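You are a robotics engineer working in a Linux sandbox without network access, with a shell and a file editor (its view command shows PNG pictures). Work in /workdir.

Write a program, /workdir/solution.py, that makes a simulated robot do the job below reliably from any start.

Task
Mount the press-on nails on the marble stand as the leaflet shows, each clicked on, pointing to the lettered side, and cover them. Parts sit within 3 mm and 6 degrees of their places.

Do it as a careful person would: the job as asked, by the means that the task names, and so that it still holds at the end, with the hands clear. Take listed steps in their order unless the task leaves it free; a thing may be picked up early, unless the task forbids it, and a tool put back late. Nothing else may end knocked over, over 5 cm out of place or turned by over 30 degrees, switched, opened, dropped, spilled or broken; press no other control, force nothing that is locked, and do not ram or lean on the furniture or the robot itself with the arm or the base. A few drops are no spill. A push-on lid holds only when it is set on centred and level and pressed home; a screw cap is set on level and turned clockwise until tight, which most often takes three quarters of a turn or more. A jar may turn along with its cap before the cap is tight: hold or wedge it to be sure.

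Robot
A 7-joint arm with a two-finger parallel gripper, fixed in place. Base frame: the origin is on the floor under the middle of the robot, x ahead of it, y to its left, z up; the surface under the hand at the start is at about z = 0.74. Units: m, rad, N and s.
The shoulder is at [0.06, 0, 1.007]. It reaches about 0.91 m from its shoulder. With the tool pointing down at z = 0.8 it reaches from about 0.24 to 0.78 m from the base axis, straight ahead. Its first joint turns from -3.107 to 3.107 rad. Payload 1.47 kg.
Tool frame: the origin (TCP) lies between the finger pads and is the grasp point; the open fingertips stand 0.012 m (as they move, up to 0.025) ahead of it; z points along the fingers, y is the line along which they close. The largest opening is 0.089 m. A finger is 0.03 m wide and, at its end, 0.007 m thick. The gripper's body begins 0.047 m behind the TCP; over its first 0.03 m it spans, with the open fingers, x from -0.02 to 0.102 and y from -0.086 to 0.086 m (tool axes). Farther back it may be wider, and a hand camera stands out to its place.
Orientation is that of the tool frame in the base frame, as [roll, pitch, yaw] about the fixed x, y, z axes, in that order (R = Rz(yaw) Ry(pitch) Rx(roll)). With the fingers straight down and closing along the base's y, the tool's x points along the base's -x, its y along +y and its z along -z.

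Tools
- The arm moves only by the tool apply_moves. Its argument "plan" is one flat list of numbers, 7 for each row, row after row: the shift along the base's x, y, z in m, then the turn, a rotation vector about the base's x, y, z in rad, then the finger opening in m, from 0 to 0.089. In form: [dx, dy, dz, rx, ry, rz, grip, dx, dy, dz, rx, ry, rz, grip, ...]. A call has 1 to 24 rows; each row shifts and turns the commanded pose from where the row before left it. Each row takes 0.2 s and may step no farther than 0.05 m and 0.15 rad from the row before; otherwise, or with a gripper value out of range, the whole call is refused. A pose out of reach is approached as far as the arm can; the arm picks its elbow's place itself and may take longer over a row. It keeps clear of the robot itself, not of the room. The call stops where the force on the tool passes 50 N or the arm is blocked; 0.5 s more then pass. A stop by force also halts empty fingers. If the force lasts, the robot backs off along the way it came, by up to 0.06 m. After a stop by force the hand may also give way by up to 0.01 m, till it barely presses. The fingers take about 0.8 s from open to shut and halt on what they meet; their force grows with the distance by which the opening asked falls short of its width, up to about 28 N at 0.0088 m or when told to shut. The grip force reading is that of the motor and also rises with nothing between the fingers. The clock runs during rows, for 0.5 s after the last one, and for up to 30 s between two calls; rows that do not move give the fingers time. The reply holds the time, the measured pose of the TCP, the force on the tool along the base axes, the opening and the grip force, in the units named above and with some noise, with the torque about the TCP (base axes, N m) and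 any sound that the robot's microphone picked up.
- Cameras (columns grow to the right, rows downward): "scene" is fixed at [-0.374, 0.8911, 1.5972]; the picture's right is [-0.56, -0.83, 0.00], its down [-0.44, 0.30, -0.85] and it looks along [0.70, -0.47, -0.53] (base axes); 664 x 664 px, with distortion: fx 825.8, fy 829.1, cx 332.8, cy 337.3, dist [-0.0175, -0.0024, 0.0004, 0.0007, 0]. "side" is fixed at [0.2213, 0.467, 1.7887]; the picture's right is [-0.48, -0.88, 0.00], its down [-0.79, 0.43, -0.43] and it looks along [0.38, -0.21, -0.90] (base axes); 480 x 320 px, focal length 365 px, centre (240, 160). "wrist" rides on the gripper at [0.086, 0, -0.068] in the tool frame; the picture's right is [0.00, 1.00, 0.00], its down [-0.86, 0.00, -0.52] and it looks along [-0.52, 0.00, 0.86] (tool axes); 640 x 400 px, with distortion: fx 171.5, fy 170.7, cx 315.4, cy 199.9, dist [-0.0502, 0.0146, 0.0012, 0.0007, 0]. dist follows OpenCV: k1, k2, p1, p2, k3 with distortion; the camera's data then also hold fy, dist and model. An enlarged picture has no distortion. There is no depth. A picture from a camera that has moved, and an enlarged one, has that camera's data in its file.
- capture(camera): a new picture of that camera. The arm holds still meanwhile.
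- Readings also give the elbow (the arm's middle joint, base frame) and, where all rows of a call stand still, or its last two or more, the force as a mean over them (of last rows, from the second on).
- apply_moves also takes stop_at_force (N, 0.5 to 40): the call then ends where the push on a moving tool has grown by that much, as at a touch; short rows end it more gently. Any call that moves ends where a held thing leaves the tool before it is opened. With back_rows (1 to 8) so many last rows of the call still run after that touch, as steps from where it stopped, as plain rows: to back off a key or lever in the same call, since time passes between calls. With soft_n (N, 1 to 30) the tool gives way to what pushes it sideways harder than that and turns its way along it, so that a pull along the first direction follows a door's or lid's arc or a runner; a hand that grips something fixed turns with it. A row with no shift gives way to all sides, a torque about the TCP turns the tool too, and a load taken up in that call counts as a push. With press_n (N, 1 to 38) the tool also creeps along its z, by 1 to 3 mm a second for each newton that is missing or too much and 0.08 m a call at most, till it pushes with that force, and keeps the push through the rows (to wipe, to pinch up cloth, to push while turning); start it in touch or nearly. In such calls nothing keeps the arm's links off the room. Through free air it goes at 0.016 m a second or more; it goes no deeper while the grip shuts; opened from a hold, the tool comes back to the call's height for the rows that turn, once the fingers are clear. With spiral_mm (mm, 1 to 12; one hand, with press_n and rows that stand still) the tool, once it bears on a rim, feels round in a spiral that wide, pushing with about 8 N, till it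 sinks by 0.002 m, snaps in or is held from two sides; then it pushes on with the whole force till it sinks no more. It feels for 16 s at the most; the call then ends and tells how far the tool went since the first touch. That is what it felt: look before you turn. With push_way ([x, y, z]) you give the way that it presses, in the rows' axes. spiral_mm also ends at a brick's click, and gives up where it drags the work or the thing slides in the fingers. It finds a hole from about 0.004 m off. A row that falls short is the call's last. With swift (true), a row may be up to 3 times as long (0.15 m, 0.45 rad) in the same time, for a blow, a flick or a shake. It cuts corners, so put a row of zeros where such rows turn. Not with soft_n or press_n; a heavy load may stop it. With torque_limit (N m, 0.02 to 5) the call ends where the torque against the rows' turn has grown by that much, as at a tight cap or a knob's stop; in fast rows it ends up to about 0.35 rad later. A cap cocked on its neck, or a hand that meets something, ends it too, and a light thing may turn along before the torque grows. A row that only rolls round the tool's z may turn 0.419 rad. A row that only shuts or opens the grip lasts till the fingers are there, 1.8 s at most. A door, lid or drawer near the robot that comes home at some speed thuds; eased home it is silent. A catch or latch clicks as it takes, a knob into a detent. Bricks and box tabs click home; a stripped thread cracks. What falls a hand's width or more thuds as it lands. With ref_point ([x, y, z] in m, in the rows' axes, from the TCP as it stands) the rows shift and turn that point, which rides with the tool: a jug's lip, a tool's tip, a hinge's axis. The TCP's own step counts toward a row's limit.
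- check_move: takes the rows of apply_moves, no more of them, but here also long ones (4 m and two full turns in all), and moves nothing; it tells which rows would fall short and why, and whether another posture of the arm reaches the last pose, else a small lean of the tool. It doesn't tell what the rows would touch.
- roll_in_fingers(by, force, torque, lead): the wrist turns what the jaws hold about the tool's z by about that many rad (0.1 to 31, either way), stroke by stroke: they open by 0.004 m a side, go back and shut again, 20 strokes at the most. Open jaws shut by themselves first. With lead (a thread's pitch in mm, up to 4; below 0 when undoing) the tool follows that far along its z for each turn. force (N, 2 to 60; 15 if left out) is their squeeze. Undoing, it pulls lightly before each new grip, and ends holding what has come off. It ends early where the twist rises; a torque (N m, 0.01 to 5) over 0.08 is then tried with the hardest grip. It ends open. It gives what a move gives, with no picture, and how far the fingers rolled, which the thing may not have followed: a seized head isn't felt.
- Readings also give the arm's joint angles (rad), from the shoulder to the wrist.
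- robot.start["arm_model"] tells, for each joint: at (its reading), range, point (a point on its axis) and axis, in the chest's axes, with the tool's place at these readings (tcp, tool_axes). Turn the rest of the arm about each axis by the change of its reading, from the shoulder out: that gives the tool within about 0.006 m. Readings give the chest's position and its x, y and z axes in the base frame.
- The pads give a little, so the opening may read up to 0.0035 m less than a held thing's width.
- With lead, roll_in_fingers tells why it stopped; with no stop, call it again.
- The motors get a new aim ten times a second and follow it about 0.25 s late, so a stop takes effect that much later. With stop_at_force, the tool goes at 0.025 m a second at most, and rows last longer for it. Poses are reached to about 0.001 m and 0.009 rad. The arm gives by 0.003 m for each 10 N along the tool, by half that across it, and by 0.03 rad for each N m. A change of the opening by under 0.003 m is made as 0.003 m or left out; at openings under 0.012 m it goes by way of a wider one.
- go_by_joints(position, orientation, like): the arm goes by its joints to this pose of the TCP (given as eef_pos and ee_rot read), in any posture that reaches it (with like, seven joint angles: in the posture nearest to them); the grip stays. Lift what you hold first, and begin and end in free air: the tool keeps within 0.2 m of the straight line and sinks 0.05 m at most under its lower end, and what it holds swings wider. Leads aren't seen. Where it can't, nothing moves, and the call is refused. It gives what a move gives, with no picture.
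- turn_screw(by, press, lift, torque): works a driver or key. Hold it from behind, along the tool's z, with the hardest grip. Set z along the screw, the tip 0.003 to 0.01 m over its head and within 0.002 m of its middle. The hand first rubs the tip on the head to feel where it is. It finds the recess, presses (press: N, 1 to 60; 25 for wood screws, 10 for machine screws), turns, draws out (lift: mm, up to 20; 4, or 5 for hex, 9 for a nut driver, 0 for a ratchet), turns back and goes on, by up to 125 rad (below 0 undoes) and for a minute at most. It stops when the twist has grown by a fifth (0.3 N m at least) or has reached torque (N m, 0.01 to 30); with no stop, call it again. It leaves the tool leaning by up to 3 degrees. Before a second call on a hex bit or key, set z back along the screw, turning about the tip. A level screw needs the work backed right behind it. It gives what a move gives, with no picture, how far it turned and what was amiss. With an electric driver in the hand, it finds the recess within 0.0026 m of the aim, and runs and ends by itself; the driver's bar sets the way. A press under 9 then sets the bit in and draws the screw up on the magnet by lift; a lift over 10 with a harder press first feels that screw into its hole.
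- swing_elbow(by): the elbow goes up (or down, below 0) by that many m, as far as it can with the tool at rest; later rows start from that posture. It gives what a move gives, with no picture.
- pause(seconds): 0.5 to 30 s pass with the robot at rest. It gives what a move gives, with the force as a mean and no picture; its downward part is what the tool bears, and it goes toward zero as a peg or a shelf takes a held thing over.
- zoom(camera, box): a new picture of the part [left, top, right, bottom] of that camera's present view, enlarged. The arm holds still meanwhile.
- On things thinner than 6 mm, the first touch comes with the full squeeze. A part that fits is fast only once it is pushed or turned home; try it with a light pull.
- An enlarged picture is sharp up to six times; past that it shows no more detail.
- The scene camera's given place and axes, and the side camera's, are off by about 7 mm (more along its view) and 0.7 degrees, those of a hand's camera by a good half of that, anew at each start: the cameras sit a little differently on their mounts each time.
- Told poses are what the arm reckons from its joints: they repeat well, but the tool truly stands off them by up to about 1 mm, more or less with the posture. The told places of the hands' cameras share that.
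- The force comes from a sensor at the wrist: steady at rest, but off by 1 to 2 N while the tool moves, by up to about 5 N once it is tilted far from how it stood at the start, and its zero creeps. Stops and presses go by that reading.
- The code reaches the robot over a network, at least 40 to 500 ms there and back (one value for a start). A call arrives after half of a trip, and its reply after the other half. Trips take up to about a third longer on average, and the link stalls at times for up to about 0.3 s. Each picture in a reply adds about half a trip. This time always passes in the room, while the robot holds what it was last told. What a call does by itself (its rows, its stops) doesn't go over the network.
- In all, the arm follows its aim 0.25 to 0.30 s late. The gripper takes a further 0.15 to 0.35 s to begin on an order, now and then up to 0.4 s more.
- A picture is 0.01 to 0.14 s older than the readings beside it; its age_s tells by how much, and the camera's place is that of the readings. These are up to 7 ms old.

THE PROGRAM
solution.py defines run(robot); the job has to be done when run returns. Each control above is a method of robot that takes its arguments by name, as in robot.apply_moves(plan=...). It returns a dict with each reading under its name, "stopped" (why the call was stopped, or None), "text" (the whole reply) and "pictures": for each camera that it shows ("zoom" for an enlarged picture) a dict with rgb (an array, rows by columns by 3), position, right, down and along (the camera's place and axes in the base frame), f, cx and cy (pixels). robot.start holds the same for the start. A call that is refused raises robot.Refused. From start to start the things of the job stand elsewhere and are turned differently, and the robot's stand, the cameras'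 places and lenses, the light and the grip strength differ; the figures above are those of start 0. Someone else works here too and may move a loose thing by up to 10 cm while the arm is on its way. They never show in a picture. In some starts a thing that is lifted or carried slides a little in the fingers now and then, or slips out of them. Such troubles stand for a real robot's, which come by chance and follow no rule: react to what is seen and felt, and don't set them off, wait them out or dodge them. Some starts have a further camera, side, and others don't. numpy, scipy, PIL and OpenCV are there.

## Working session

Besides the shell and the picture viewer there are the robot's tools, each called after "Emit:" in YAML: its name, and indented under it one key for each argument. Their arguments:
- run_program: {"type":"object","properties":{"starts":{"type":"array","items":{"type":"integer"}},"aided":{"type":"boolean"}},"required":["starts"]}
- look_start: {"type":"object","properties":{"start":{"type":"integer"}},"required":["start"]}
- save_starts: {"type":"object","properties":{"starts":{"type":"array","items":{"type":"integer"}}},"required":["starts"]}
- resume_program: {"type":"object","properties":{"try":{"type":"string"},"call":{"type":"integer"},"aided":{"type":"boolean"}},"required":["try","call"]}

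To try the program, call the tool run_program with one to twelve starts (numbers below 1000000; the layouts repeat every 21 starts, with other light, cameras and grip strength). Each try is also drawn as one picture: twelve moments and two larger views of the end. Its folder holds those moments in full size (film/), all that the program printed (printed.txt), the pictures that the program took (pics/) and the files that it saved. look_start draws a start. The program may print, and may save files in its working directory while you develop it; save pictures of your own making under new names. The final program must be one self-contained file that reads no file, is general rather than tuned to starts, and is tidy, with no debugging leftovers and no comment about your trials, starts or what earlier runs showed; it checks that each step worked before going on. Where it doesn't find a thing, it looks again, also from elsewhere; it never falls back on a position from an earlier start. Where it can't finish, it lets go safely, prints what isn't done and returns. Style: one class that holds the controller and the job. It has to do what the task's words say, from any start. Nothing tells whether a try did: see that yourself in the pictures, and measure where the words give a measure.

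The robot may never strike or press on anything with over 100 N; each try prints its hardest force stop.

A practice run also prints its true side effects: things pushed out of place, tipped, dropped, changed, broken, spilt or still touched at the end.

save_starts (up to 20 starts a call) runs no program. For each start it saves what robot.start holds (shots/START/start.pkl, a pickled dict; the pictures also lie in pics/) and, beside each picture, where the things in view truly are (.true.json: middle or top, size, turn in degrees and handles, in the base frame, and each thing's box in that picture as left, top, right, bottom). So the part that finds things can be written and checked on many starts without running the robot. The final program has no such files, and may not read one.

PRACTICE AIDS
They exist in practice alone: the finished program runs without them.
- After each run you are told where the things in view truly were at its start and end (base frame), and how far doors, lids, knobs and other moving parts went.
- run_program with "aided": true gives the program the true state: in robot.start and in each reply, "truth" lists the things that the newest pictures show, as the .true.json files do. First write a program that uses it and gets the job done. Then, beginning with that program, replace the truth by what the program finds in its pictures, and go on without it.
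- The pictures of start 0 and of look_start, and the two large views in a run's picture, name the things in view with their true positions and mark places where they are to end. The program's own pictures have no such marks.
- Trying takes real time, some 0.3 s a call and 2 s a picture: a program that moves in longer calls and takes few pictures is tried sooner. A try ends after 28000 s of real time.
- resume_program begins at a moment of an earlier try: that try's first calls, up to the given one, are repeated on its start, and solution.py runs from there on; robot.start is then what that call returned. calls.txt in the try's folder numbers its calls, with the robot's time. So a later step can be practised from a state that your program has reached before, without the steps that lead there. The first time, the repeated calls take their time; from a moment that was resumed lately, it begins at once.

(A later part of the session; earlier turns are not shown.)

```bash
cd /workdir && wc -l src/*.py && cat src/a_head.py src/b_motion.py
```

```text
   240 src/a_head.py
   311 src/b_motion.py
    99 src/c_camera.py
   290 src/d_vision.py
    44 src/dev_collect.py
   102 src/dev_log.py
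    81 src/e_survey.py
   149 src/f_grasp.py
   197 src/g_find.py
   403 src/h_job.py
    31 src/x_chaos.py
    18 src/x_comp.py
    21 src/x_cover.py
  1986 total
"""Mounts five press-on nails on their marble stand and covers them.

Every part is located by fitting its known outline to enlarged pictures of the
hand camera.  Parts that lie tipped over or cannot be taken from straight above
are first stood up in front of the stand.  Units are m, rad and N; shapes are
written in mm.
"""
from collections import Counter
from dataclasses import dataclass
from itertools import product
from types import SimpleNamespace as Record

import cv2
import numpy as np
from scipy.spatial.transform import Rotation

MM = 0.001
DEG = np.pi / 180
UP = np.array([0.0, 0.0, 1.0])

# Nails in the leaflet's order, thumb to little finger: length and width.
NAILS = {"red": (33, 15.8), "pink": (30, 13), "white": (32, 14), "purple": (30, 12.8), "blue": (26, 12)}
# Cross-sections of a shell: place along it, half width, arch (as shares) and ridge height.
SHELL = [(-.42, .22, .05, 15.8), (-.38, .36, .15, 15.7), (-.28, .495, .3, 16.2), (-.12, .5, .3, 16.6),
         (.04, .51, .31, 16.6), (.22, .45, .25, 16.3), (.38, .34, .14, 15.6), (.5, .2, .05, 14.9),
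         (.58, .05, .01, 14.6)]
# Turned shapes as convex pieces of (radius, height).
SOCKET = [(5.85, 0), (6.25, .4), (6.25, 13.4)]
HOLDER = [[(9, 0), (9.85, .8), (9.85, 13.7), (6.1, 17.8)], [(6.1, 17.8), (6.1, 34)],
          [(8.1, 34), (8.85, 34.8), (8.85, 37.2), (8.1, 38)], [(3.25, 38), (3.25, 45), (2.25, 46)]]
KNOB = [(8, 66), (8, 84)]
MARBLE = (250, 80, 0, 20)
PLATE = (220, 48, 20, 27)
BOARD = (280, 90, 0, 8)
COVER = (228, 56, 0, 66)
LEAFLET = (420, 297, 63 * DEG)
# Roll and pitch, in degrees, at which things come to rest on the flat, and at which they may lean on something.
RESTS = {"holder": [(0, 0), (92, 0)], "cover": [(0, 0)], **dict.fromkeys(
    NAILS, [(0, 0), (90, 0), (-90, 0), (132, 0), (-132, 0), (165, 0), (-165, 0), (0, -70), (0, 48)])}
PROPPED = {"holder": [(roll, 0) for roll in (20, 40, 65, 115, 140, 165)], "cover": [(15, 0), (30, 0)],
           **dict.fromkeys(NAILS, [(45, 0), (-45, 0), (180, 70), (180, -70), *product(range(-135, 181, 45), (-35, 35))])}
HOLE_PITCH = 44 * MM
SEATS = dict(zip(NAILS, range(-2, 3)), cover=0)
PEGS = [(55 * i, -12) for i in range(-2, 3)]
# Heights on the stand, in mm: of the foot of a seated thing, and of the rim on which it stops when it is set off centre.
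FITS = {"holder": (20, 27), "cover": (20, 27), **dict.fromkeys(NAILS, (58, 66))}
# How far beside its seat a thing bears flat on that rim, along and across the stand.
RIM_SPOTS = {"holder": [(0, -14)], "cover": [], **dict.fromkeys(NAILS, [(4.7, 0)])}
SKIN = 1.5 * MM
# How far the joints give (rad for each N m), and the hand itself along and about its axes (m for each N, rad for each N m).
JOINT_GIVE = np.repeat([1.2e-3, 1.85e-3], (4, 3))
HAND_GIVE = np.diag([0.15 * MM, 0.15 * MM, 0.3 * MM, 0.03, 0.03, 0.03])
# How far a told pose of the camera is off from one posture to the next.
SLACK = np.repeat([0.7 * MM, 0.12 * DEG], 3)
WIDE_OPEN = 0.089
# The elbow angle past which the arm gets in its own way.
FOLDED = 2.85
# Room between each open pad and a part, with its cost, and the leans that the hand may take.
ROOMS = ((6 * MM, 0.0), (3.5 * MM, 0.5), (2 * MM, 1.3))
LEANS = np.arange(-62, 55, 4) * DEG
# Colours as log(red / green) and log(blue / green), with the table top as the white balance's reference.
TABLE_TINT = np.array([0.91, 1.0, 0.935])
COLOURS = {"table": [(-.09, -.07), (-.09, .02)], "mat": [(-.25, .36), (-.14, .22), (-.05, .1)],
           "wood": [(.09, -.21), (.2, -.36)], "cloth": [(.14, .25)], "white": [(.035, -.03)],
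           "holder": [(.03, -.47), (.22, -.58), (.35, -.9)], "red": [(.95, 0), (.7, -.2)], "pink": [(.4, .12)],
           "purple": [(.42, .58)], "blue": [(-.5, .44), (-.41, .35)], "dark": []}
# How things show in a picture: colours, thinnest stripe (mm), least and most area (square mm), height (mm).
LOOKS = {"cover": (["holder", "wood"], 2, 100, 700, 75), "holder": (["holder"], 2, 50, 2500, 22),
         **{kind: ([kind], 1.5, 14, 700, 12) for kind in ("red", "purple", "pink", "blue")},
         "white": (["white"], 5, 50, 700, 10)}
# Bearings, in degrees, of the far and the near pictures of a survey; repeated surveys take the two sets in turn.
TILES = [((44, 15, -15, -44), (-40, 0, 40)), ((56, 28, 0, -28, -56), (-60, -20, 20, 60))]
MAP_STEP = 2 * MM
MAP_GRID = np.dstack(np.meshgrid(np.arange(0.1, 1.1, MAP_STEP), np.arange(-0.85, 0.85, MAP_STEP)))
CLASS = {name: index for index, name in enumerate(COLOURS)}


@dataclass(eq=False)
class Thing:
    """Something on the table: its origin is the middle of its foot, and a nail's x axis points to its tip."""
    kind: str
    name: str
    place: np.ndarray
    axes: np.ndarray
    share: float = 0.0
    lift: float = 0.0
    seat: int = None
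    clicked: bool = False
    place_in_hand: np.ndarray = None
    axes_in_hand: np.ndarray = None


class Setback(Exception):
    """A step did not work and has to be tried afresh."""


def turn(vector):
    return Rotation.from_rotvec(vector).as_matrix()


def rotvec(matrix):
    return Rotation.from_matrix(matrix).as_rotvec()


def unit(vector):
    return vector / (np.linalg.norm(vector, axis=-1, keepdims=True) + 1e-12)


def heading(vector):
    return np.arctan2(vector[1], vector[0])


def wrap(angle):
    return (angle + np.pi) % (2 * np.pi) - np.pi


def level(yaw):
    return np.array([np.cos(yaw), np.sin(yaw), 0.0])


def hand_axes(yaw, lean=0.0):
    """Fingers down, camera looking towards yaw; a positive lean lowers the camera's side."""
    return turn(yaw * UP) @ turn([0, -lean, 0]) @ np.diag([-1.0, 1.0, -1.0])


def fingertip(opening):
    """How far the fingertips stand ahead of the TCP."""
    return np.sqrt(0.055 ** 2 - ((opening - 0.017) / 2) ** 2) - 0.0299


def turned(profile, sides=40):
    angles = np.arange(sides) * 2 * np.pi / sides
    return np.array([[r * np.cos(a), r * np.sin(a), z] for r, z in profile for a in angles]) * MM


def cuboid(length, width, bottom, top):
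    return np.array([[x * length, y * width, z] for x in (-.5, .5) for y in (-.5, .5) for z in (bottom, top)]) * MM


def shell(length, width):
    points = []
    for along, half, arch, ridge in SHELL:
        points += [[along * length, c * half * width, ridge - arch * width * c * c]
                   for c in (-1, -.75, -.4, 0, .4, .75, 1)]
        points += [[along * length, c * half * width, ridge - arch * width - .7] for c in (-.95, .95)]
    return np.array(points) * MM


def wires(*box):
    """The edges of a box, cut into short runs of ten points each."""
    points, runs = cuboid(*box), []
    for i, bit in product(range(8), (1, 2, 4)):
        if not i & bit:
            count = round(np.linalg.norm(points[i | bit] - points[i]) / 0.028)
            runs.append(np.linspace(points[i], points[i | bit], 10 * count + 2)[1:-1].reshape(count, 10, 3))
    return np.vstack(runs)


def sheet(length, height, slope):
    return cuboid(length, 1, 0, height) @ turn([np.pi / 2 - slope, 0, 0])


def colour_table():
    """The nearest colour for each pair of log ratios, in steps of 0.01 from -1.28 on."""
    grid = np.moveaxis(np.mgrid[-128:128, -128:128], 0, -1) / 100
    owners, tints = zip(*[(CLASS[name], tint) for name in COLOURS for tint in COLOURS[name]])
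    return np.array(owners, np.uint8)[np.linalg.norm(grid[:, :, None] - tints, axis=-1).argmin(-1)]


def disc(diameter):
    return cv2.getStructuringElement(cv2.MORPH_ELLIPSE, (int(diameter) // 2 * 2 + 1,) * 2)


def paint(mask, pixels, value=1):
    """Fills the convex hull of some pixels."""
    hull = cv2.convexHull(np.clip(pixels, -30000, 30000).astype(np.float32))
    return cv2.fillConvexPoly(mask, np.round(hull * 16).astype(np.int32), value, shift=4)


def pose(kind, place, axes):
    return Thing(kind, f"{kind} nail" if kind in NAILS else kind, np.array(place, float), np.array(axes, float))


def tilt(thing):
    return np.arccos(np.clip(thing.axes[2, 2], -1, 1))


def corners(thing, pieces=None):
    """The points of each convex piece of a thing, in the base frame."""
    return [piece @ thing.axes.T + thing.place for piece in pieces or SHAPES[thing.kind]]


def rank(thing):
    """The leaflet's order: holders, nails, cover."""
    return {"holder": 0, "cover": 2}.get(thing.kind, 1)


def middle(thing):
    return thing.place + thing.axes[:, 2] * {"holder": 22, "cover": 75}.get(thing.kind, 10) * MM


NEAREST_COLOUR = colour_table()
COVER_WIRES = np.vstack([wires(228, 56, 0, 65), wires(225, 53, 0, 63.5)])
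SHAPES = {colour: [shell(*size), turned(SOCKET)] for colour, size in NAILS.items()}
SHAPES.update(holder=[turned(piece) for piece in HOLDER], hole=[turned([(10.5, PLATE[3])])],
              stand=[cuboid(*PLATE)], board=[cuboid(*BOARD)],
              cover=[turned(KNOB, 8)], case=[cuboid(*COVER)], marble=[cuboid(*MARBLE)],
              leaflet=[sheet(*LEAFLET)], fingertips=[cuboid(1, 12.4, -8, 0) + (14.5 * MM, 0, fingertip(0))])
BODIES = {kind: np.vstack(SHAPES[kind])[::3] for kind in (*NAILS, "holder")}
BODIES["cover"] = np.vstack([*SHAPES["case"], *SHAPES["cover"], wires(*COVER)[:, ::5].reshape(-1, 3)])


class NailDisplay:
    """The arm's controller and the job."""

    def __init__(self, robot):
        self.robot = robot
        start = robot.start
        model, chest = start["arm_model"], np.array(start["chest position"])
        self.arm = Record(at=np.array(model["at"]), points=np.array(model["point"]) + chest,
                          axes=unit(np.array(model["axis"])), tcp=np.array(model["tcp"]) + chest,
                          tool=Rotation.from_matrix(np.transpose(model["tool_axes"])).as_matrix(),
                          low=np.array(model["range"])[:, 0], high=np.array(model["range"])[:, 1])
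        self.shoulder = self.arm.points[0]
        self.grip = min(start["width"], WIDE_OPEN)
        self.held = self.ignored = None
        self.snapped = False
        self.task, self.failures, self.vain_searches = None, Counter(), 0
        self.chance = np.random.default_rng(0)
        self.read(start)
        self.lens = start["pictures"]["wrist"]
        self.mount_place = self.axes.T @ (self.lens["position"] - self.tcp)
        self.mount_axes = self.axes.T @ self.camera_axes(self.lens)
        self.mount_error = np.zeros(6)
        self.balance = self.dim = self.table_top = None
        self.table, self.haze = 0.74, 0
        self.calibrated = self.stand_moved = False
        self.stand = self.cover = self.leaflet = self.last_seen = None
        self.parts, self.boards, self.clutter = [], [], []

    # ---- Kinematics and clearance

    def forward(self, joints):
        """Tool pose, joint points and joint axes for rows of joint angles."""
        arm = self.arm
        axes, shift = np.tile(np.eye(3), (len(joints), 1, 1)), np.zeros((len(joints), 3))
        points, directions = [], []
        for i in range(7):
            points.append(axes @ arm.points[i] + shift)
            directions.append(axes @ arm.axes[i])
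            axes = axes @ turn(np.outer(joints[:, i] - arm.at[i], arm.axes[i]))
            shift = points[-1] - axes @ arm.points[i]
        return axes @ arm.tcp + shift, axes @ arm.tool, np.stack(points, 1), np.stack(directions, 1)

    def inverse(self, tcp, axes, seeds, rounds=30):
        """Joint angles near the seeds for tool poses, and by how much they miss."""
        joints = np.array(seeds, float)
        low, high = self.arm.low + 0.1, self.arm.high - 0.1
        low[3], low[6], high[6] = 0.6, -9, 9
        for _ in range(rounds):
            at, now, points, directions = self.forward(joints)
            miss = np.c_[tcp - at, 0.25 * rotvec(axes @ now.transpose(0, 2, 1))]
            jacobian = np.concatenate([np.cross(directions, at[:, None] - points), 0.25 * directions], 2)
            normal = jacobian.transpose(0, 2, 1) @ jacobian + 3e-4 * np.eye(6)
            step = (jacobian @ np.linalg.solve(normal, miss[..., None]))[..., 0]
            joints = np.clip(joints + step / np.maximum(1, np.abs(step).max(1, keepdims=True) / 0.35), low, high)
        return joints, np.linalg.norm(miss, axis=1)

    def compliance(self):
        """How the tool shifts and turns under the force and the torque that it bears."""
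        tcp, axes, points, directions = (part[0] for part in self.forward(self.joints[None]))
        jacobian, both = np.c_[np.cross(directions, tcp - points), directions].T, np.kron(np.eye(2), axes)
        return (jacobian * JOINT_GIVE) @ jacobian.T + both @ HAND_GIVE @ both.T

    def postures(self, tcp, axes):
        """The best posture for each tool pose and its cost, which is infinite where there is none."""
        swings = (-1.3, -0.7, 0, 0.7, 1.3)
        count = len(swings) + 1
        seeds = np.array([row for p in tcp for row in [self.joints] + [
            [heading(p - self.shoulder) + 1.2 * k, -0.1 - 0.5 * abs(k), -0.9 * k, 1.9, -0.5 * k, 1.4, 0]
            for k in swings]])
        tcp, axes = np.repeat(tcp, count, 0), np.repeat(axes, count, 0)
        rest = self.forward(seeds)[1].transpose(0, 2, 1) @ axes
        seeds[:, 6] += np.arctan2(rest[:, 1, 0] - rest[:, 0, 1], rest[:, 0, 0] + rest[:, 1, 1])
        joints, miss = self.inverse(tcp, axes, seeds)
        joints[:, 6] = wrap(joints[:, 6])
        elbow = self.forward(joints)[2][:, 3, 2]
        margin = np.minimum(joints - self.arm.low, self.arm.high - joints).min(1)
        gap = self.arm_clearance(joints, self.solids())
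        cost = (0.15 * np.abs(joints - self.joints).sum(1) + 10 * np.maximum(0, 0.45 - margin)
                + 3 * np.maximum(0, 1.0 - joints[:, 3]) + 8 * np.maximum(0, joints[:, 3] - FOLDED + 0.35)
                + 3 * np.maximum(0, 0.5 - np.abs(joints[:, 5]))
                + 6 * np.maximum(0, self.shoulder[2] + 0.17 - elbow) + 60 * np.maximum(0, 0.03 - gap))
        cost[(miss > 1 * MM) | (margin < 0.2) | (joints[:, 3] > FOLDED) | (gap < 5 * MM)] = np.inf
        best = cost.reshape(-1, count).argmin(1) + np.arange(0, len(cost), count)
        return joints[best], cost[best]

    @staticmethod
    def solid(thing, length, width, bottom, top, rounding=0, offset=(0, 0)):
        """A box with rounded upright edges that rides with a thing."""
        centre = thing.place + thing.axes @ np.array([*offset, (bottom + top) / 2]) * MM
        return Record(axes=thing.axes, centre=centre, rounding=rounding * MM,
                      half=np.array([length, width, top - bottom]) * MM / 2)

    def scenery(self):
        """The tall things that have no part in the job."""
        if self.leaflet is None:
            return []
        sloping = pose("leaflet", self.leaflet.place, self.leaflet.axes @ turn([LEAFLET[2] - np.pi / 2, 0, 0]))
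        return self.clutter + [self.solid(sloping, LEAFLET[0] + 6, 170, -60, LEAFLET[1] + 3, offset=(0, 83))]

    def floors(self):
        """What parts may rest on, with the tops set low, since fingertips work close above them."""
        boxes = [(pose("table", self.table * UP, np.eye(3)), (5000, 5000, 0, self.haze))]
        boxes += [(board, BOARD) for board in self.boards]
        boxes += [(self.stand, box) for box in (MARBLE, PLATE) if self.stand]
        return [self.solid(thing, *box[:2], -500, box[3] - SKIN / MM) for thing, box in boxes]

    def obstacles(self, without=None):
        """What the hand must not brush."""
        found = self.scenery()
        nails = [part.place for part in self.parts if part.kind in NAILS and part.seat is None]
        if nails and self.boards:
            board = min(self.boards, key=lambda board: np.linalg.norm(nails - board.place, axis=1).min())
            found += [self.solid(board, 6.5, 6.5, 0, 15, 3.2, peg) for peg in PEGS]
        return found + [solid for thing in self.things() if thing not in (without, self.held, self.ignored)
                        for solid in self.bulk(thing)]

    def bulk(self, thing):
        if thing.kind == "cover":
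            return [self.solid(thing, *COVER), self.solid(thing, 16, 16, 66, 84, 8)]
        if thing.kind == "holder":
            return [self.solid(thing, 20, 20, 0, 38, 10), self.solid(thing, 7, 7, 38, 46, 3.5)]
        length, width = NAILS[thing.kind]
        return [self.solid(thing, 13, 13, 0, 14, 6.5), self.solid(thing, length, width, 11, 17, 5, (0.08 * length, 0))]

    def solids(self, without=None):
        return self.floors() + self.obstacles(without)

    def things(self):
        return self.parts + [self.cover] * bool(self.cover)

    def floor(self, points):
        """The height of what lies under points."""
        height = np.full(points.shape[:-1], self.table)
        for solid in self.floors()[1:]:
            over = (np.abs((points - solid.centre) @ solid.axes) < solid.half - MM)[..., :2].all(-1)
            height[over] = np.maximum(height[over], solid.centre[2] + solid.half[2] + SKIN)
        return height

    @staticmethod
    def distance(points, solids):
        """Signed distance from each point to the nearest solid."""
        nearest = np.full(points.shape[:-1], 1.0)
        flat = points.reshape(-1, 3)
        middle = flat.mean(0)
        spread = np.linalg.norm(flat - middle, axis=1).max()
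        for solid in solids:
            if np.linalg.norm(solid.centre - middle) > spread + np.linalg.norm(solid.half) + 0.12:
                continue
            x, y, z = np.moveaxis(np.abs((points - solid.centre) @ solid.axes) - solid.half, -1, 0)
            x, y = x + solid.rounding, y + solid.rounding
            side = np.hypot(np.maximum(x, 0), np.maximum(y, 0)) + np.minimum(np.maximum(x, y), 0) - solid.rounding
            nearest = np.minimum(nearest, np.hypot(np.maximum(side, 0), np.maximum(z, 0))
                                 + np.minimum(np.maximum(side, z), 0))
        return nearest

    @staticmethod
    def hand_balls(opening):
        """Balls (x, y, z, radius in the tool frame) that cover the fingers, the body and the camera."""
        half, tip = opening / 2 / MM, fingertip(opening) / MM
        balls = []
        for side in (-1, 1):
            balls += [(x, side * (half + y), tip, 0) for x in np.linspace(-15, 15, 9) for y in (0, 3.5, 7)]
            balls += [(x, side * (half + 3.5), tip - z, 3.5) for x in (-12, 12) for z in range(5, 40, 6)]
            balls += [(x, side * (half + 9), tip - z, 4.5) for x in (-4, 4) for z in (12, 20, 28)]
            balls += [(0, side * (half + y), tip - z, r) for y, z, r in ((7, 42, 13), (23, 54, 13), (38, 65, 13))]
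        balls += [(0, y, z, r) for y in (-26, 0, 26) for z, r in ((-68, 30), (-95, 34), (-125, 39))]
        balls += [(-41, y, z, 17) for y in (-9, 9) for z in (-89, -107)]
        balls += [(91, 0, -78, 23), (68, 0, -96, 13), (48, 0, -110, 13), (0, 0, -170, 58)]
        return np.array(balls) * MM

    def hand_clearance(self, tcp, axes, opening, solids, load=None):
        """The least gap round the hand, and round the points that it carries, for each tool pose."""
        balls = self.hand_balls(opening)
        if load is not None:
            balls = np.vstack([balls, np.c_[load, np.zeros(len(load))]])
        points = balls[:, :3] @ axes.transpose(0, 2, 1) + tcp[:, None]
        return (self.distance(points, solids) - balls[:, 3]).min(1)

    def arm_clearance(self, joints, solids):
        """The least gap round the forearm and the wrist for each posture."""
        tcp, axes, points, _ = self.forward(joints)
        balls = [points[:, 3] + (points[:, 4] - points[:, 3]) * share for share in np.linspace(0, 1, 7)]
        balls += [tcp - axes[:, :, 2] * back for back in (0.21, 0.25)]
        return (self.distance(np.stack(balls, 1), solids) - 0.062).min(1)

    def load(self):
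        """Points on the held thing, in the tool frame."""
        thing = self.held
        return thing and BODIES[thing.kind] @ thing.axes_in_hand.T + thing.place_in_hand

    # ---- Motion

    def read(self, reply):
        self.tcp = np.array(reply["eef_pos"], float)
        self.axes = Rotation.from_euler("xyz", reply["ee_rot"]).as_matrix()
        self.joints = np.array(reply["joint angles"], float)
        self.width = reply["width"]
        self.wrench = np.r_[reply["ft_force"], reply["moment"]]
        self.stopped = reply["stopped"]
        self.snapped |= any(sound in str(reply.get("heard")) for sound in ("snap", "click"))
        thing = self.held
        if thing is not None:
            thing.axes, thing.place = self.axes @ thing.axes_in_hand, self.tcp + self.axes @ thing.place_in_hand
            if self.width < 5 * MM:
                raise self.lose(thing, "slipped out of the fingers")

    def settle(self):
        self.read(self.robot.pause(seconds=0.5))

    def rows(self, shift, twist=(0, 0, 0), count=1, **options):
        """Shifts and turns the commanded pose in equal rows; tells whether they all ran."""
        row = [float(value) for value in (*np.divide(shift, count), *np.divide(twist, count), self.grip)]
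        for done in range(0, count, 24):
            self.read(self.robot.apply_moves(plan=row * min(24, count - done), **options))
            if self.stopped:
                return False
        return True

    def move(self, tcp, axes=None, step=0.02, **options):
        """Goes in a straight line; tells whether it got there without a stop."""
        shift = tcp - self.tcp
        twist = np.zeros(3) if axes is None else rotvec(axes @ self.axes.T)
        count = int(np.ceil(max(np.linalg.norm(shift) / step, np.linalg.norm(twist) / 0.1, 1)))
        return self.rows(shift, twist, count, **options)

        self.grip = float(np.clip(opening, 0, WIDE_OPEN))
        self.rows((0, 0, 0))

    def reach(self, tcp, axes=None, within=0.6 * MM):
        """Goes a short way in free air and takes out what the joints' friction leaves over."""
        for _ in range(3):
            if not self.move(tcp, axes, stop_at_force=6) and np.linalg.norm(tcp - self.tcp) > 3 * MM:
                raise Setback("the hand met something on its way")
            self.settle()
            if np.linalg.norm((tcp - self.tcp) * (1, 1, 0.5)) < within:
                break

    def rise(self, height):
        self.move(self.tcp + height * UP, step=0.012)

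    def stand_clear(self, opening):
        """Rises as far as the fingers need to move freely, and sets them."""
        spots = self.tcp + np.arange(0, 0.2, 0.01)[:, None] * UP
        axes, solids = np.array([self.axes] * len(spots)), self.solids()
        gap = np.min([self.hand_clearance(spots, axes, span, solids) for span in np.linspace(self.width, opening, 4)], 0)
        self.move(spots[np.minimum(gap, 0.012).argmax()], step=0.012)
        self.set_grip(opening)

    def feel_down(self, depth, force=2.5, step=MM):
        """Goes straight down till the hand meets something; tells whether it did."""
        goal, met = self.tcp[2] - depth, None
        while self.tcp[2] > goal + 0.3 * MM:
            if self.move(np.r_[self.tcp[:2], goal], step=step, stop_at_force=force):
                self.settle()
                return False
            self.settle()
            if met is not None and met - self.tcp[2] < 0.6 * MM:
                break
            met = self.tcp[2]
        return True

    def route(self, tcp, axes, joints, height, inward):
        """Postures that lead to a pose: up to a height, across (bowed towards the base) and down."""
        start, end = self.tcp.copy(), np.array(tcp)
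        start[2], end[2] = max(start[2], height), max(end[2], height)
        change = np.abs(joints - self.joints)
        hops = int(np.ceil(max(change[:6].max() / 0.5, change[6] / 1.5, np.linalg.norm(end - start) / 0.15,
                               3 if inward else 1)))
        share = np.linspace(0, 1, hops + 1)[:, None]
        seeds = self.joints + share * (joints - self.joints)
        seeds[:, 6] = np.clip(seeds[:, 6], self.arm.low[6] + 0.3, self.arm.high[6] - 0.3)
        places = start + share * (end - start)
        places[:, :2] -= inward * np.sin(np.pi * share) * unit(places[:, :2] - self.shoulder[:2])
        radial = places[:, :2] - self.shoulder[:2]
        places[1:-1, :2] += (unit(radial) * np.maximum(0, 0.27 - np.linalg.norm(radial, axis=1))[:, None])[1:-1]
        at, turns, points, _ = self.forward(seeds)
        wrist = places + points[:, 5] - at - self.shoulder
        places[1:-1] += (unit(wrist + 0.1 * UP) * np.maximum(0, 0.29 - np.linalg.norm(wrist, axis=1))[:, None])[1:-1]
        path = self.inverse(places, turns, seeds, 15)[0]
        return np.vstack([self.joints, path, joints])

    def route_clearance(self, path, solids):
        """The least gap along a route, less what its two ends lack of a comfortable one."""
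        fine = np.vstack([np.linspace(a, b, 7) for a, b in zip(path, path[1:])])
        tcp, axes = self.forward(fine)[:2]
        gap = np.minimum(self.hand_clearance(tcp, axes, self.grip if self.held is None else self.width, solids,
                                             self.load()), self.arm_clearance(fine, solids))
        wanted = np.full(len(gap), 0.018)
        wanted[:7], wanted[-7:] = min(0.018, gap[0] - 2 * MM), min(0.018, gap[-1] - 2 * MM)
        if np.abs(path[1:-1, 6]).max() > self.arm.high[6] - 0.04 or path[2:-2, 3].max(initial=0) > FOLDED:
            return -1.0
        return (gap - wanted).min()

    def travel(self, tcp, axes, joints=None):
        """Goes to a pose in free air by the lowest clear route."""
        if joints is None:
            found, cost = self.postures(tcp[None], axes[None])
            if not np.isfinite(cost[0]):
                raise Setback("a pose is out of reach")
            joints = found[0]
        solids = self.solids()
        lowest = min(self.tcp[2], tcp[2])
        routes = (self.route(tcp, axes, joints, lowest + rise, inward)
                  for rise in (0, 0.02, 0.04, 0.06, 0.09, 0.13, 0.18, 0.25) for inward in (0, 0.1))
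        path = next((path for path in routes if self.route_clearance(path, solids) >= 0), None)
        if path is None:
            self.retreat()
            raise Setback("no clear route was found")
        places, turns = self.forward(path)[:2]
        places[-1], turns[-1] = tcp, axes
        for i in range(1, len(path)):
            if i < len(path) - 1 and min(np.abs(path[i] - ends).max() for ends in (self.joints, joints)) < 0.03:
                continue
            if not self.hop(places[i], turns[i], path[i]):
                self.retreat()
                raise Setback("the arm was held up on its way")

    def hop(self, tcp, axes, joints):
        """Goes a short way by the joints or, if that is refused, in a straight line; tells whether it got there."""
        try:
            self.read(self.robot.go_by_joints(
                position=tcp.tolist(), orientation=Rotation.from_matrix(axes).as_euler("xyz").tolist(),
                like=np.clip(joints, self.arm.low, self.arm.high).tolist()))
        except self.robot.Refused:
            self.move(tcp, axes)
        return not self.stopped and np.linalg.norm(tcp - self.tcp) < 0.015

    def retreat(self):
        """Lifts the hand up and away from the shoulder, and unbends the arm there."""
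        outward = unit((self.tcp - self.shoulder) * (1, 1, 0))
        self.rise(max(0.0, self.table + 0.16 - self.tcp[2]))
        spot = np.r_[self.shoulder[:2], self.table + 0.24] + 0.47 * outward
        self.move(spot)
        yaws = np.arange(0, 360, 45) * DEG
        axes = np.array([hand_axes(yaw) for yaw in yaws])
        joints, cost = self.postures(np.array([spot] * len(axes)), axes)
        self.hop(spot, axes[cost.argmin()], joints[cost.argmin()])
```

```bash
cd /workdir && cat src/f_grasp.py src/g_find.py
```

```text
    # ---- Choosing a grasp

    @staticmethod
    def square_pinches(thing):
        """Ways to pinch a part between opposite faces, in its own frame, with the box that the pads have to miss."""
        def pinch(centre, line, width, depths, missed=None):
            return Record(centre=np.multiply(centre, MM), line=line, width=width * MM, skew=np.zeros(3), depths=depths,
                          missed=missed, cost=0.3 * bool(missed))

        x, y, z = np.eye(3)
        if thing.kind == "cover":
            return [pinch((0, 0, 78), thing.axes.T @ unit(np.cross(thing.axes[:, 2], UP)), 16, (8, 6))]
        if thing.kind == "holder":
            lines = [level(yaw) for yaw in np.arange(0, 180, 20) * DEG] if tilt(thing) < 20 * DEG else [
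                thing.axes.T @ unit(np.cross(thing.axes[:, 2], UP))]
            return ([pinch((0, 0, 10.5), line, 19.7, (6, 4)) for line in lines]
                    + [pinch((0, 0, 36), line, 17.7, (8, 5), (24, 24, 0, 15, 12)) for line in lines])
        length, width = NAILS[thing.kind]
        return [pinch((-1.5, 0, 11), y, max(width, 12.5), (8, 6, 4)), pinch((1, 0, 11), y, max(width, 12.5), (2.5,)),
                pinch((0.08 * length, 0, 14.7), x, length, (7, 5, 4, 3.2, 2.5)),
                pinch((0, 0, 4.5), x, 12.5, (5, 3.5), (length, width + 2, 10, 18)), pinch((0, 0, 8.3), z, 16.8, (5, 4))]

    @staticmethod
    def skew_pinches(thing):
        """Pinches along any level line, between the outermost points, where friction holds them."""
        points, found = np.vstack(SHAPES[thing.kind]), []
        heights = points @ thing.axes[2]
        points = points[heights > heights.min() + 3.5 * MM]
        for yaw in np.arange(0, 180, 10) * DEG:
            line = thing.axes.T @ level(yaw)
            span = points @ line
            one, other = points[span > span.max() - 0.4 * MM], points[span < span.min() + 0.4 * MM]
            apart = np.linalg.norm(np.cross(one[:, None] - other, line), axis=2)
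            i, j = np.unravel_index(apart.argmin(), apart.shape)
            if apart[i, j] < 0.55 * np.ptp(span):
                found.append(Record(centre=(one[i] + other[j]) / 2, line=line, width=np.ptp(span), missed=None,
                                    skew=(one[i] - other[j]) / 2, depths=(5, 3.5, 2.2),
                                    cost=1 + 3 * apart[i, j] / np.ptp(span)))
        return found

    def upright_grasps(self, thing):
        """Grasps from straight above that fit the way in which a thing is set on the stand."""
        if tilt(thing) > 3 * DEG:
            return []
        if thing.kind == "holder":
            yaws, width, tips = np.arange(0, 360, 15) * DEG, 19.7 * MM, 9.5 * MM
        elif thing.kind == "cover":
            yaws, width, tips = heading(thing.axes[:, 1]) + np.array([0, np.pi]), 16 * MM, 69 * MM
        else:
            yaws, width, tips = [heading(-thing.axes[:, 0])], max(NAILS[thing.kind][1], 12.5) * MM, 3 * MM
        tcp = thing.place + (tips + fingertip(width)) * UP
        grasps = [Record(tcp=tcp, axes=hand_axes(yaw), width=width, opening=width + 2 * room, cost=cost, put=None,
                         centre=thing.place, line=None if thing.kind not in NAILS else thing.axes[:, 1])
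                  for yaw in yaws for room, cost in ROOMS]
        return self.clear_grasps(thing, grasps)

    def clear_grasps(self, thing, grasps):
        """The grasps that the hand can come down to without brushing anything, at a cost for small gaps."""
        floors, obstacles, kept = self.floors(), self.obstacles(thing), []
        if thing.kind == "cover":
            obstacles.append(self.solid(thing, *COVER))
        for width, opening in {(grasp.width, grasp.opening) for grasp in grasps}:
            group = [grasp for grasp in grasps if (grasp.width, grasp.opening) == (width, opening)]
            tcp, axes = np.array([grasp.tcp for grasp in group]), np.array([grasp.axes for grasp in group])
            low = np.minimum(*(self.hand_clearance(tcp, axes, span, floors) for span in (width, opening)))
            good = np.flatnonzero(low > SKIN + 0.6 * MM)
            if len(good):
                gap = np.min([self.hand_clearance(tcp[good] + rise * UP, axes[good], opening, obstacles)
                              for rise in (0, 0.012, 0.025)], 0)
                for i, room in zip(good, gap):
                    group[i].cost += 250 * max(0, 8 * MM - room)
                    kept += [group[i]] * int(room > 1.8 * MM)
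        return kept

    def turning_grasps(self, thing, pinches):
        """Grasps by which a part can be set down elsewhere, more upright if possible, each with the lean to do so."""
        points = BODIES[thing.kind] @ thing.axes.T + thing.place
        ups = np.array([hand_axes(0, lean)[2] for lean in LEANS])
        grasps = []
        for pinch in pinches:
            centre, line, width = thing.place + thing.axes @ pinch.centre, thing.axes @ pinch.line, pinch.width
            if abs(line[2]) > 0.55:
                continue
            if abs(line[2]) < 0.15:
                line = unit(line * (1, 1, 0))
            down = unit(line * line[2] - UP)
            group = []
            for side, lean in product((1, -1), LEANS):
                axes = turn(side * line * -lean) @ np.column_stack([np.cross(side * line, down), side * line, down])
                skew = np.abs(thing.axes @ pinch.skew @ axes)
                group += [Record(tcp=centre - axes @ (along * MM, 0, fingertip(width) - depth * MM - skew[2]), axes=axes,
                                 width=width, opening=width + 2 * room, centre=centre, line=line, frame=(side, lean),
                                 cost=pinch.cost + cost + 0.03 * abs(along) + 2.5 / depth + 3 * abs(line[2])
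                                 + 0.4 * abs(lean))
                          for along, depth, (room, cost) in product((-11, -8, -4, 0, 4, 8, 11), pinch.depths, ROOMS)
                          if abs(along) + skew[0] / MM < 12 and (abs(along) in (0, 8) or tilt(thing) > 20 * DEG)]
            group = self.clear_grasps(thing, group)
            if not group:
                continue
            tcp, axes = np.array([grasp.tcp for grasp in group]), np.array([grasp.axes for grasp in group])
            balls = self.hand_balls(width)
            lowest = (balls[:, :3] @ ups.T - balls[:, 3:] - 4 * MM * (balls[:, 3:] > 0.01)).min(0)
            under = (((points - tcp[:, None]) @ axes) @ ups.T).min(1)
            drop = np.maximum(0, under - lowest + 0.6 * MM)
            slant = np.arccos(np.clip((thing.axes[:, 2] @ axes) @ ups.T, -1, 1)) / DEG
            steep = np.abs((thing.axes[:, 0] @ axes) @ ups.T) * (thing.kind in NAILS)
            costs = np.where(slant < (8 if thing.kind == "holder" else 22), slant / 12,
                             np.where(slant < 110, 5 + np.abs(slant - 90) / 20, 8 + slant / 90))
            costs = costs + 5 * steep + 0.5 * drop / MM + 0.4 * np.abs(LEANS) + 1000 * (drop > 3 * MM)
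            if pinch.missed:
                costs[self.hand_clearance(tcp, axes, width, [self.solid(thing, *pinch.missed)]) < 0] += 1000
            best = {}
            for grasp, row in zip(group, costs):
                grasp.cost, grasp.put = grasp.cost + row.min(), LEANS[row.argmin()]
                if grasp.cost < getattr(best.get(grasp.frame), "cost", 1000):
                    best[grasp.frame] = grasp
            grasps += best.values()
        return grasps

    def choose(self, grasps, doubt):
        """The cheapest grasp that the arm reaches.  Doubt varies the choice after a failure."""
        for grasp in grasps:
            grasp.cost += doubt * self.chance.random()
        grasps = sorted(grasps, key=lambda grasp: grasp.cost)
        for first in range(0, len(grasps), 48):
            batch = grasps[first:first + 48]
            joints, effort = self.postures(np.array([grasp.tcp for grasp in batch]),
                                           np.array([grasp.axes for grasp in batch]))
            total = 0.3 * effort + [grasp.cost for grasp in batch]
            if np.isfinite(total.min()):
                grasp = batch[total.argmin()]
                grasp.joints = joints[total.argmin()]
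                return grasp
        return None

    def plan(self, thing):
        doubt = 0.8 * min(self.failures[thing.kind], 4)
        direct = self.choose(self.upright_grasps(thing), doubt)
        if thing.kind == "cover":
            return direct if tilt(thing) < 3 * DEG else self.choose(
                self.turning_grasps(thing, self.square_pinches(thing)), doubt)
        if direct and direct.cost < 1.6 + doubt:
            return direct
        square = self.choose(self.turning_grasps(thing, self.square_pinches(thing)), doubt)
        if square and square.cost < 7.5 + doubt:
            return square
        skew = self.choose(self.turning_grasps(thing, self.skew_pinches(thing)), doubt)
        return min(filter(None, (square, skew)), key=lambda grasp: grasp.cost, default=None) or direct

    # ---- Finding the things

    def over_stand(self, along, height, yaw=0.0):
        """Brings the TCP to a height over the plate, with the camera on the lettered side."""
        stand = self.stand
        self.travel(stand.place + stand.axes @ (along, 0, PLATE[3] * MM + height),
                    hand_axes(heading(stand.axes[:, 1]) + yaw))
        self.settle()

    def calibrate(self):
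        """Feels the height of the plate, then learns from pictures of it how the camera sits on its mount."""
        self.stand_clear(0)
        self.over_stand(HOLE_PITCH / 2, 0.11)
        shut = self.picture(self.tcp + 0.02 * self.axes[:, 2], 0.02)
        self.reach(self.tcp - 0.072 * UP)
        if not self.feel_down(0.026):
            raise Setback("the stand was not felt")
        self.table = self.stand.place[2] = self.tcp[2] - fingertip(0) - PLATE[3] * MM
        self.stand_clear(WIDE_OPEN)
        views = []
        for along, height, yaw in ((0, 100, 0), (0, 100, -80), (0, 100, -40), (0, 100, 40), (0, 100, 80), (70, 100, 0),
                                   (-70, 100, 0), (0, 200, 0)):
            self.over_stand(along * MM, height * MM, yaw * DEG)
            views.append(self.picture(self.stand.place + PLATE[3] * MM * UP, 0.09))
        self.fit_mount(views, shut)
        self.calibrated = True
        return views

    def fit_mount(self, views, shut):
        """Corrects the camera's mount till pictures of the stand agree and one of the shut fingertips shows them right."""
        for view in views:
            seen = self.refit(self.stand, view, (6, 6, 6, 0, 0, 2), self.stand.axes, 6)
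            view.slack[:3] = (self.stand.place - seen.place) @ view.axes
        if self.fit(self.stand, views, (8, 8, 0, 0, 0, 2), (7, 7, 5, 4, 4), calibrate=True) < 0.8:
            raise Setback("the stand was not seen clearly")
        tips = self.refit(pose("fingertips", shut.tcp, shut.tool), shut, (2, 2, 0, 0, 0, 0), shut.tool)
        if tips.share > 0.35:
            shut.anchor = pose("fingertips", shut.tcp, shut.tool)
            shift = np.r_[(shut.tcp - tips.place) @ shut.axes, 0, 0, 0]
            self.mount_error = self.mount_error + shift
            for view in views:
                view.slack = view.slack - shift
            self.fit(self.stand, views + [shut], (4, 4, 0, 0, 0, 2), (7, 5, 4, 4), calibrate=True)

    def survey(self):
        """Maps the whole table; returns the pictures."""
        self.haze = 90
        self.stand_clear(WIDE_OPEN)
        views = list(self.tiles())
        if self.balance is None:
            self.set_balance(views)
        self.map_table(views)
        if self.stand_moved or not self.calibrated:
            self.map_stand(views)
        if self.calibrated:
            return views
        closer = self.calibrate()
        self.map_table(views)
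        return views + closer[-1:]

    def missing(self):
        wanted = Counter(holder=len(NAILS), **dict.fromkeys(SEATS, 1))
        return wanted - Counter(thing.kind for thing in self.things())

    def lose(self, thing, reason):
        """Forgets where a thing is, so that it is looked for; returns the setback."""
        self.held = None
        self.last_seen = np.r_[thing.place[:2], self.table]
        if thing is self.cover:
            self.cover = None
        else:
            self.parts.remove(thing)
        return Setback(f"the {thing.name} {reason}")

    def search(self):
        """Looks for what is missing: round the place where it was last seen, or else all over the table."""
        near, self.last_seen = self.last_seen, None
        if self.calibrated and not self.stand_moved and (
                self.vain_searches if near is None else self.distance(near, [self.solid(self.stand, *MARBLE)]) < 0):
            self.check_seats()
            if not self.missing():
                return
        if near is None:
            views = self.survey()
        else:
            self.haze = 50 if self.cover else 90
            self.stand_clear(WIDE_OPEN)
            self.face(near, 0.3, (15, 30, 45))
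            views = [self.picture(near, 0.14)]
        if self.cover is None:
            self.examine(views, ["cover"], lambda seen: np.linalg.norm(seen.place - self.stand.place))
        if self.cover:
            self.haze = 50
            self.examine(views, ["holder"], lambda seen: (seen.area < 200, -heading(seen.place)))
            self.examine(views, list(NAILS), lambda seen: (seen.kind == "white", -seen.area))
        if near is None and self.missing():
            self.vain_searches += 1
            raise Setback("not found: " + ", ".join(self.missing()))

    def check_seats(self):
        """Looks whether missing parts sit at their places after all."""
        self.haze = 50 if self.cover else 90
        for kind, seat in [(kind, seat) for kind in self.missing() if kind != "cover" for seat in self.free_seats(kind)]:
            if kind in self.missing() and (kind == "holder" or seat not in self.free_seats("holder")):
                self.stand_clear(WIDE_OPEN)
                self.over_stand(seat * HOLE_PITCH, 0.1)
                goal = self.goal(kind, seat)
                view = self.picture(middle(goal), 0.035)
                guesses = [pose(kind, goal.place, turn(yaw * DEG * UP) @ goal.axes)
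                           for yaw in range(0, 360 if kind in NAILS else 1, 15)]
                for guess in guesses:
                    guess.share = self.fit(guess, [view], (2, 2, 0, 0, 0, 8), (20, 14, 10, 7, 5, 4))
                part = max(guesses, key=lambda guess: guess.share)
                if part.share > 0.45 and np.linalg.norm(part.place - goal.place) < 4 * MM:
                    part.seat = seat
                    self.parts.append(part)

    def examine(self, views, kinds, order):
        """Inspects the sightings of some kinds in turn, till none of these kinds is missing."""
        visited = []
        for seen in sorted((seen for view in views for seen in self.sightings(view) if seen.kind in kinds), key=order):
            wanted = [kind for kind in kinds if kind in self.missing()]
            settled = visited + [middle(thing) for thing in self.things() if thing.kind in kinds and thing.seat is None]
            if not wanted or seen.kind not in wanted + ["white"] or any(
                    np.linalg.norm(np.cross(place - seen.eye, seen.ray)) < 0.012 for place in settled):
                continue
            visited.append(seen.place)
            try:
                self.inspect(wanted, seen.place)
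                self.note_lying_cover(seen)
            except Setback:
                self.stand_clear(WIDE_OPEN)

    def inspect(self, kinds, near):
        """Looks closely at a point, from several sides if need be, and takes note of the thing that is there."""
        yaws = np.arange(0, 360, 20) * DEG
        for _ in range(3):
            self.face(near, 0.17, (30, 45, 58), yaws)
            yaws = yaws[np.abs(wrap(yaws - heading(-self.axes[:, 0]))) > 45 * DEG]
            views, found = [], []
            for reach in (0.045, 0.035):
                if views:
                    self.sidestep()
                views.append(self.picture(near, reach))
                misses = [(np.linalg.norm(np.cross(near - seen.eye, seen.ray)), seen)
                          for seen in self.sightings(views[-1]) if seen.kind in kinds or seen.kind == "white" and kinds[0] in NAILS]
                if misses and min(miss for miss, _ in misses) < 0.03:
                    found.append(min(misses, key=lambda pair: pair[0])[1])
                    across = [np.eye(3) - np.outer(seen.ray, seen.ray) for seen in found]
                    near = near + np.linalg.solve(sum(across) + 0.01 * np.eye(3),
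                                                  sum(part @ (seen.eye - near) for part, seen in zip(across, found)))
                if not found:
                    return
            known = self.things() + [self.leaflet]
            guesses = [self.recognise(kind, near, views, known) for kind in kinds
                       if any(seen.kind in (kind, "white") for seen in found)]
            thing = max(guesses, key=lambda guess: guess.share)
            if thing.share < 0.65:
                propped = self.recognise(thing.kind, near, views, known, rests=PROPPED)
                thing = propped if propped.share > thing.share + 0.05 else thing
            if thing.share > 0.55 and self.note(thing, views) or self.note_lying_cover(found[-1]):
                return

    def note_lying_cover(self, knob):
        """Looks for a fallen cover on its side, round a sighting of its knob; tells whether it was found there."""
        if self.cover or not self.failures["cover"]:
            return False
        cover = pose("cover", knob.eye, turn([np.pi / 2, 0, 0]))
        cover.place += knob.eye + knob.ray * (self.table + COVER[1] / 2 * MM - knob.eye[2]) / knob.ray[2] - middle(cover)
        if self.face_cover(cover, 180, 12) > 0.5:
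            self.cover = cover
        return self.cover is not None

    def note(self, thing, views):
        """Rests a thing that was found on what bears it and adds it to those known; tells whether it is sound."""
        centre = middle(thing)
        upright = tilt(thing) < 7 * DEG
        if upright:
            thing.axes = turn(heading(thing.axes[:, 0]) * UP)
            thing.place += centre - middle(thing)
        points = np.vstack(corners(thing, SHAPES["case"] if thing.kind == "cover" else None))
        gap = (points[:, 2] - self.floor(points)).min()
        if abs(gap) < 3 * MM and (upright or thing.kind != "cover"):
            self.fit(thing, views, (2, 2, 0, 0, 0, 3), (8, 5, 4))
            thing.lift = gap
            thing.place[2] -= gap
        if thing.kind != "cover":
            self.parts.append(thing)
        elif tilt(thing) < 45 * DEG and self.face_cover(thing, 90) > (0.5 if upright else 0.38):
            self.cover = thing
        else:
            return False
        for seat in self.free_seats(thing.kind):
            if upright and np.linalg.norm(thing.place - self.goal(thing.kind, seat).place) < 3 * MM:
                thing.seat = seat
        return True
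```

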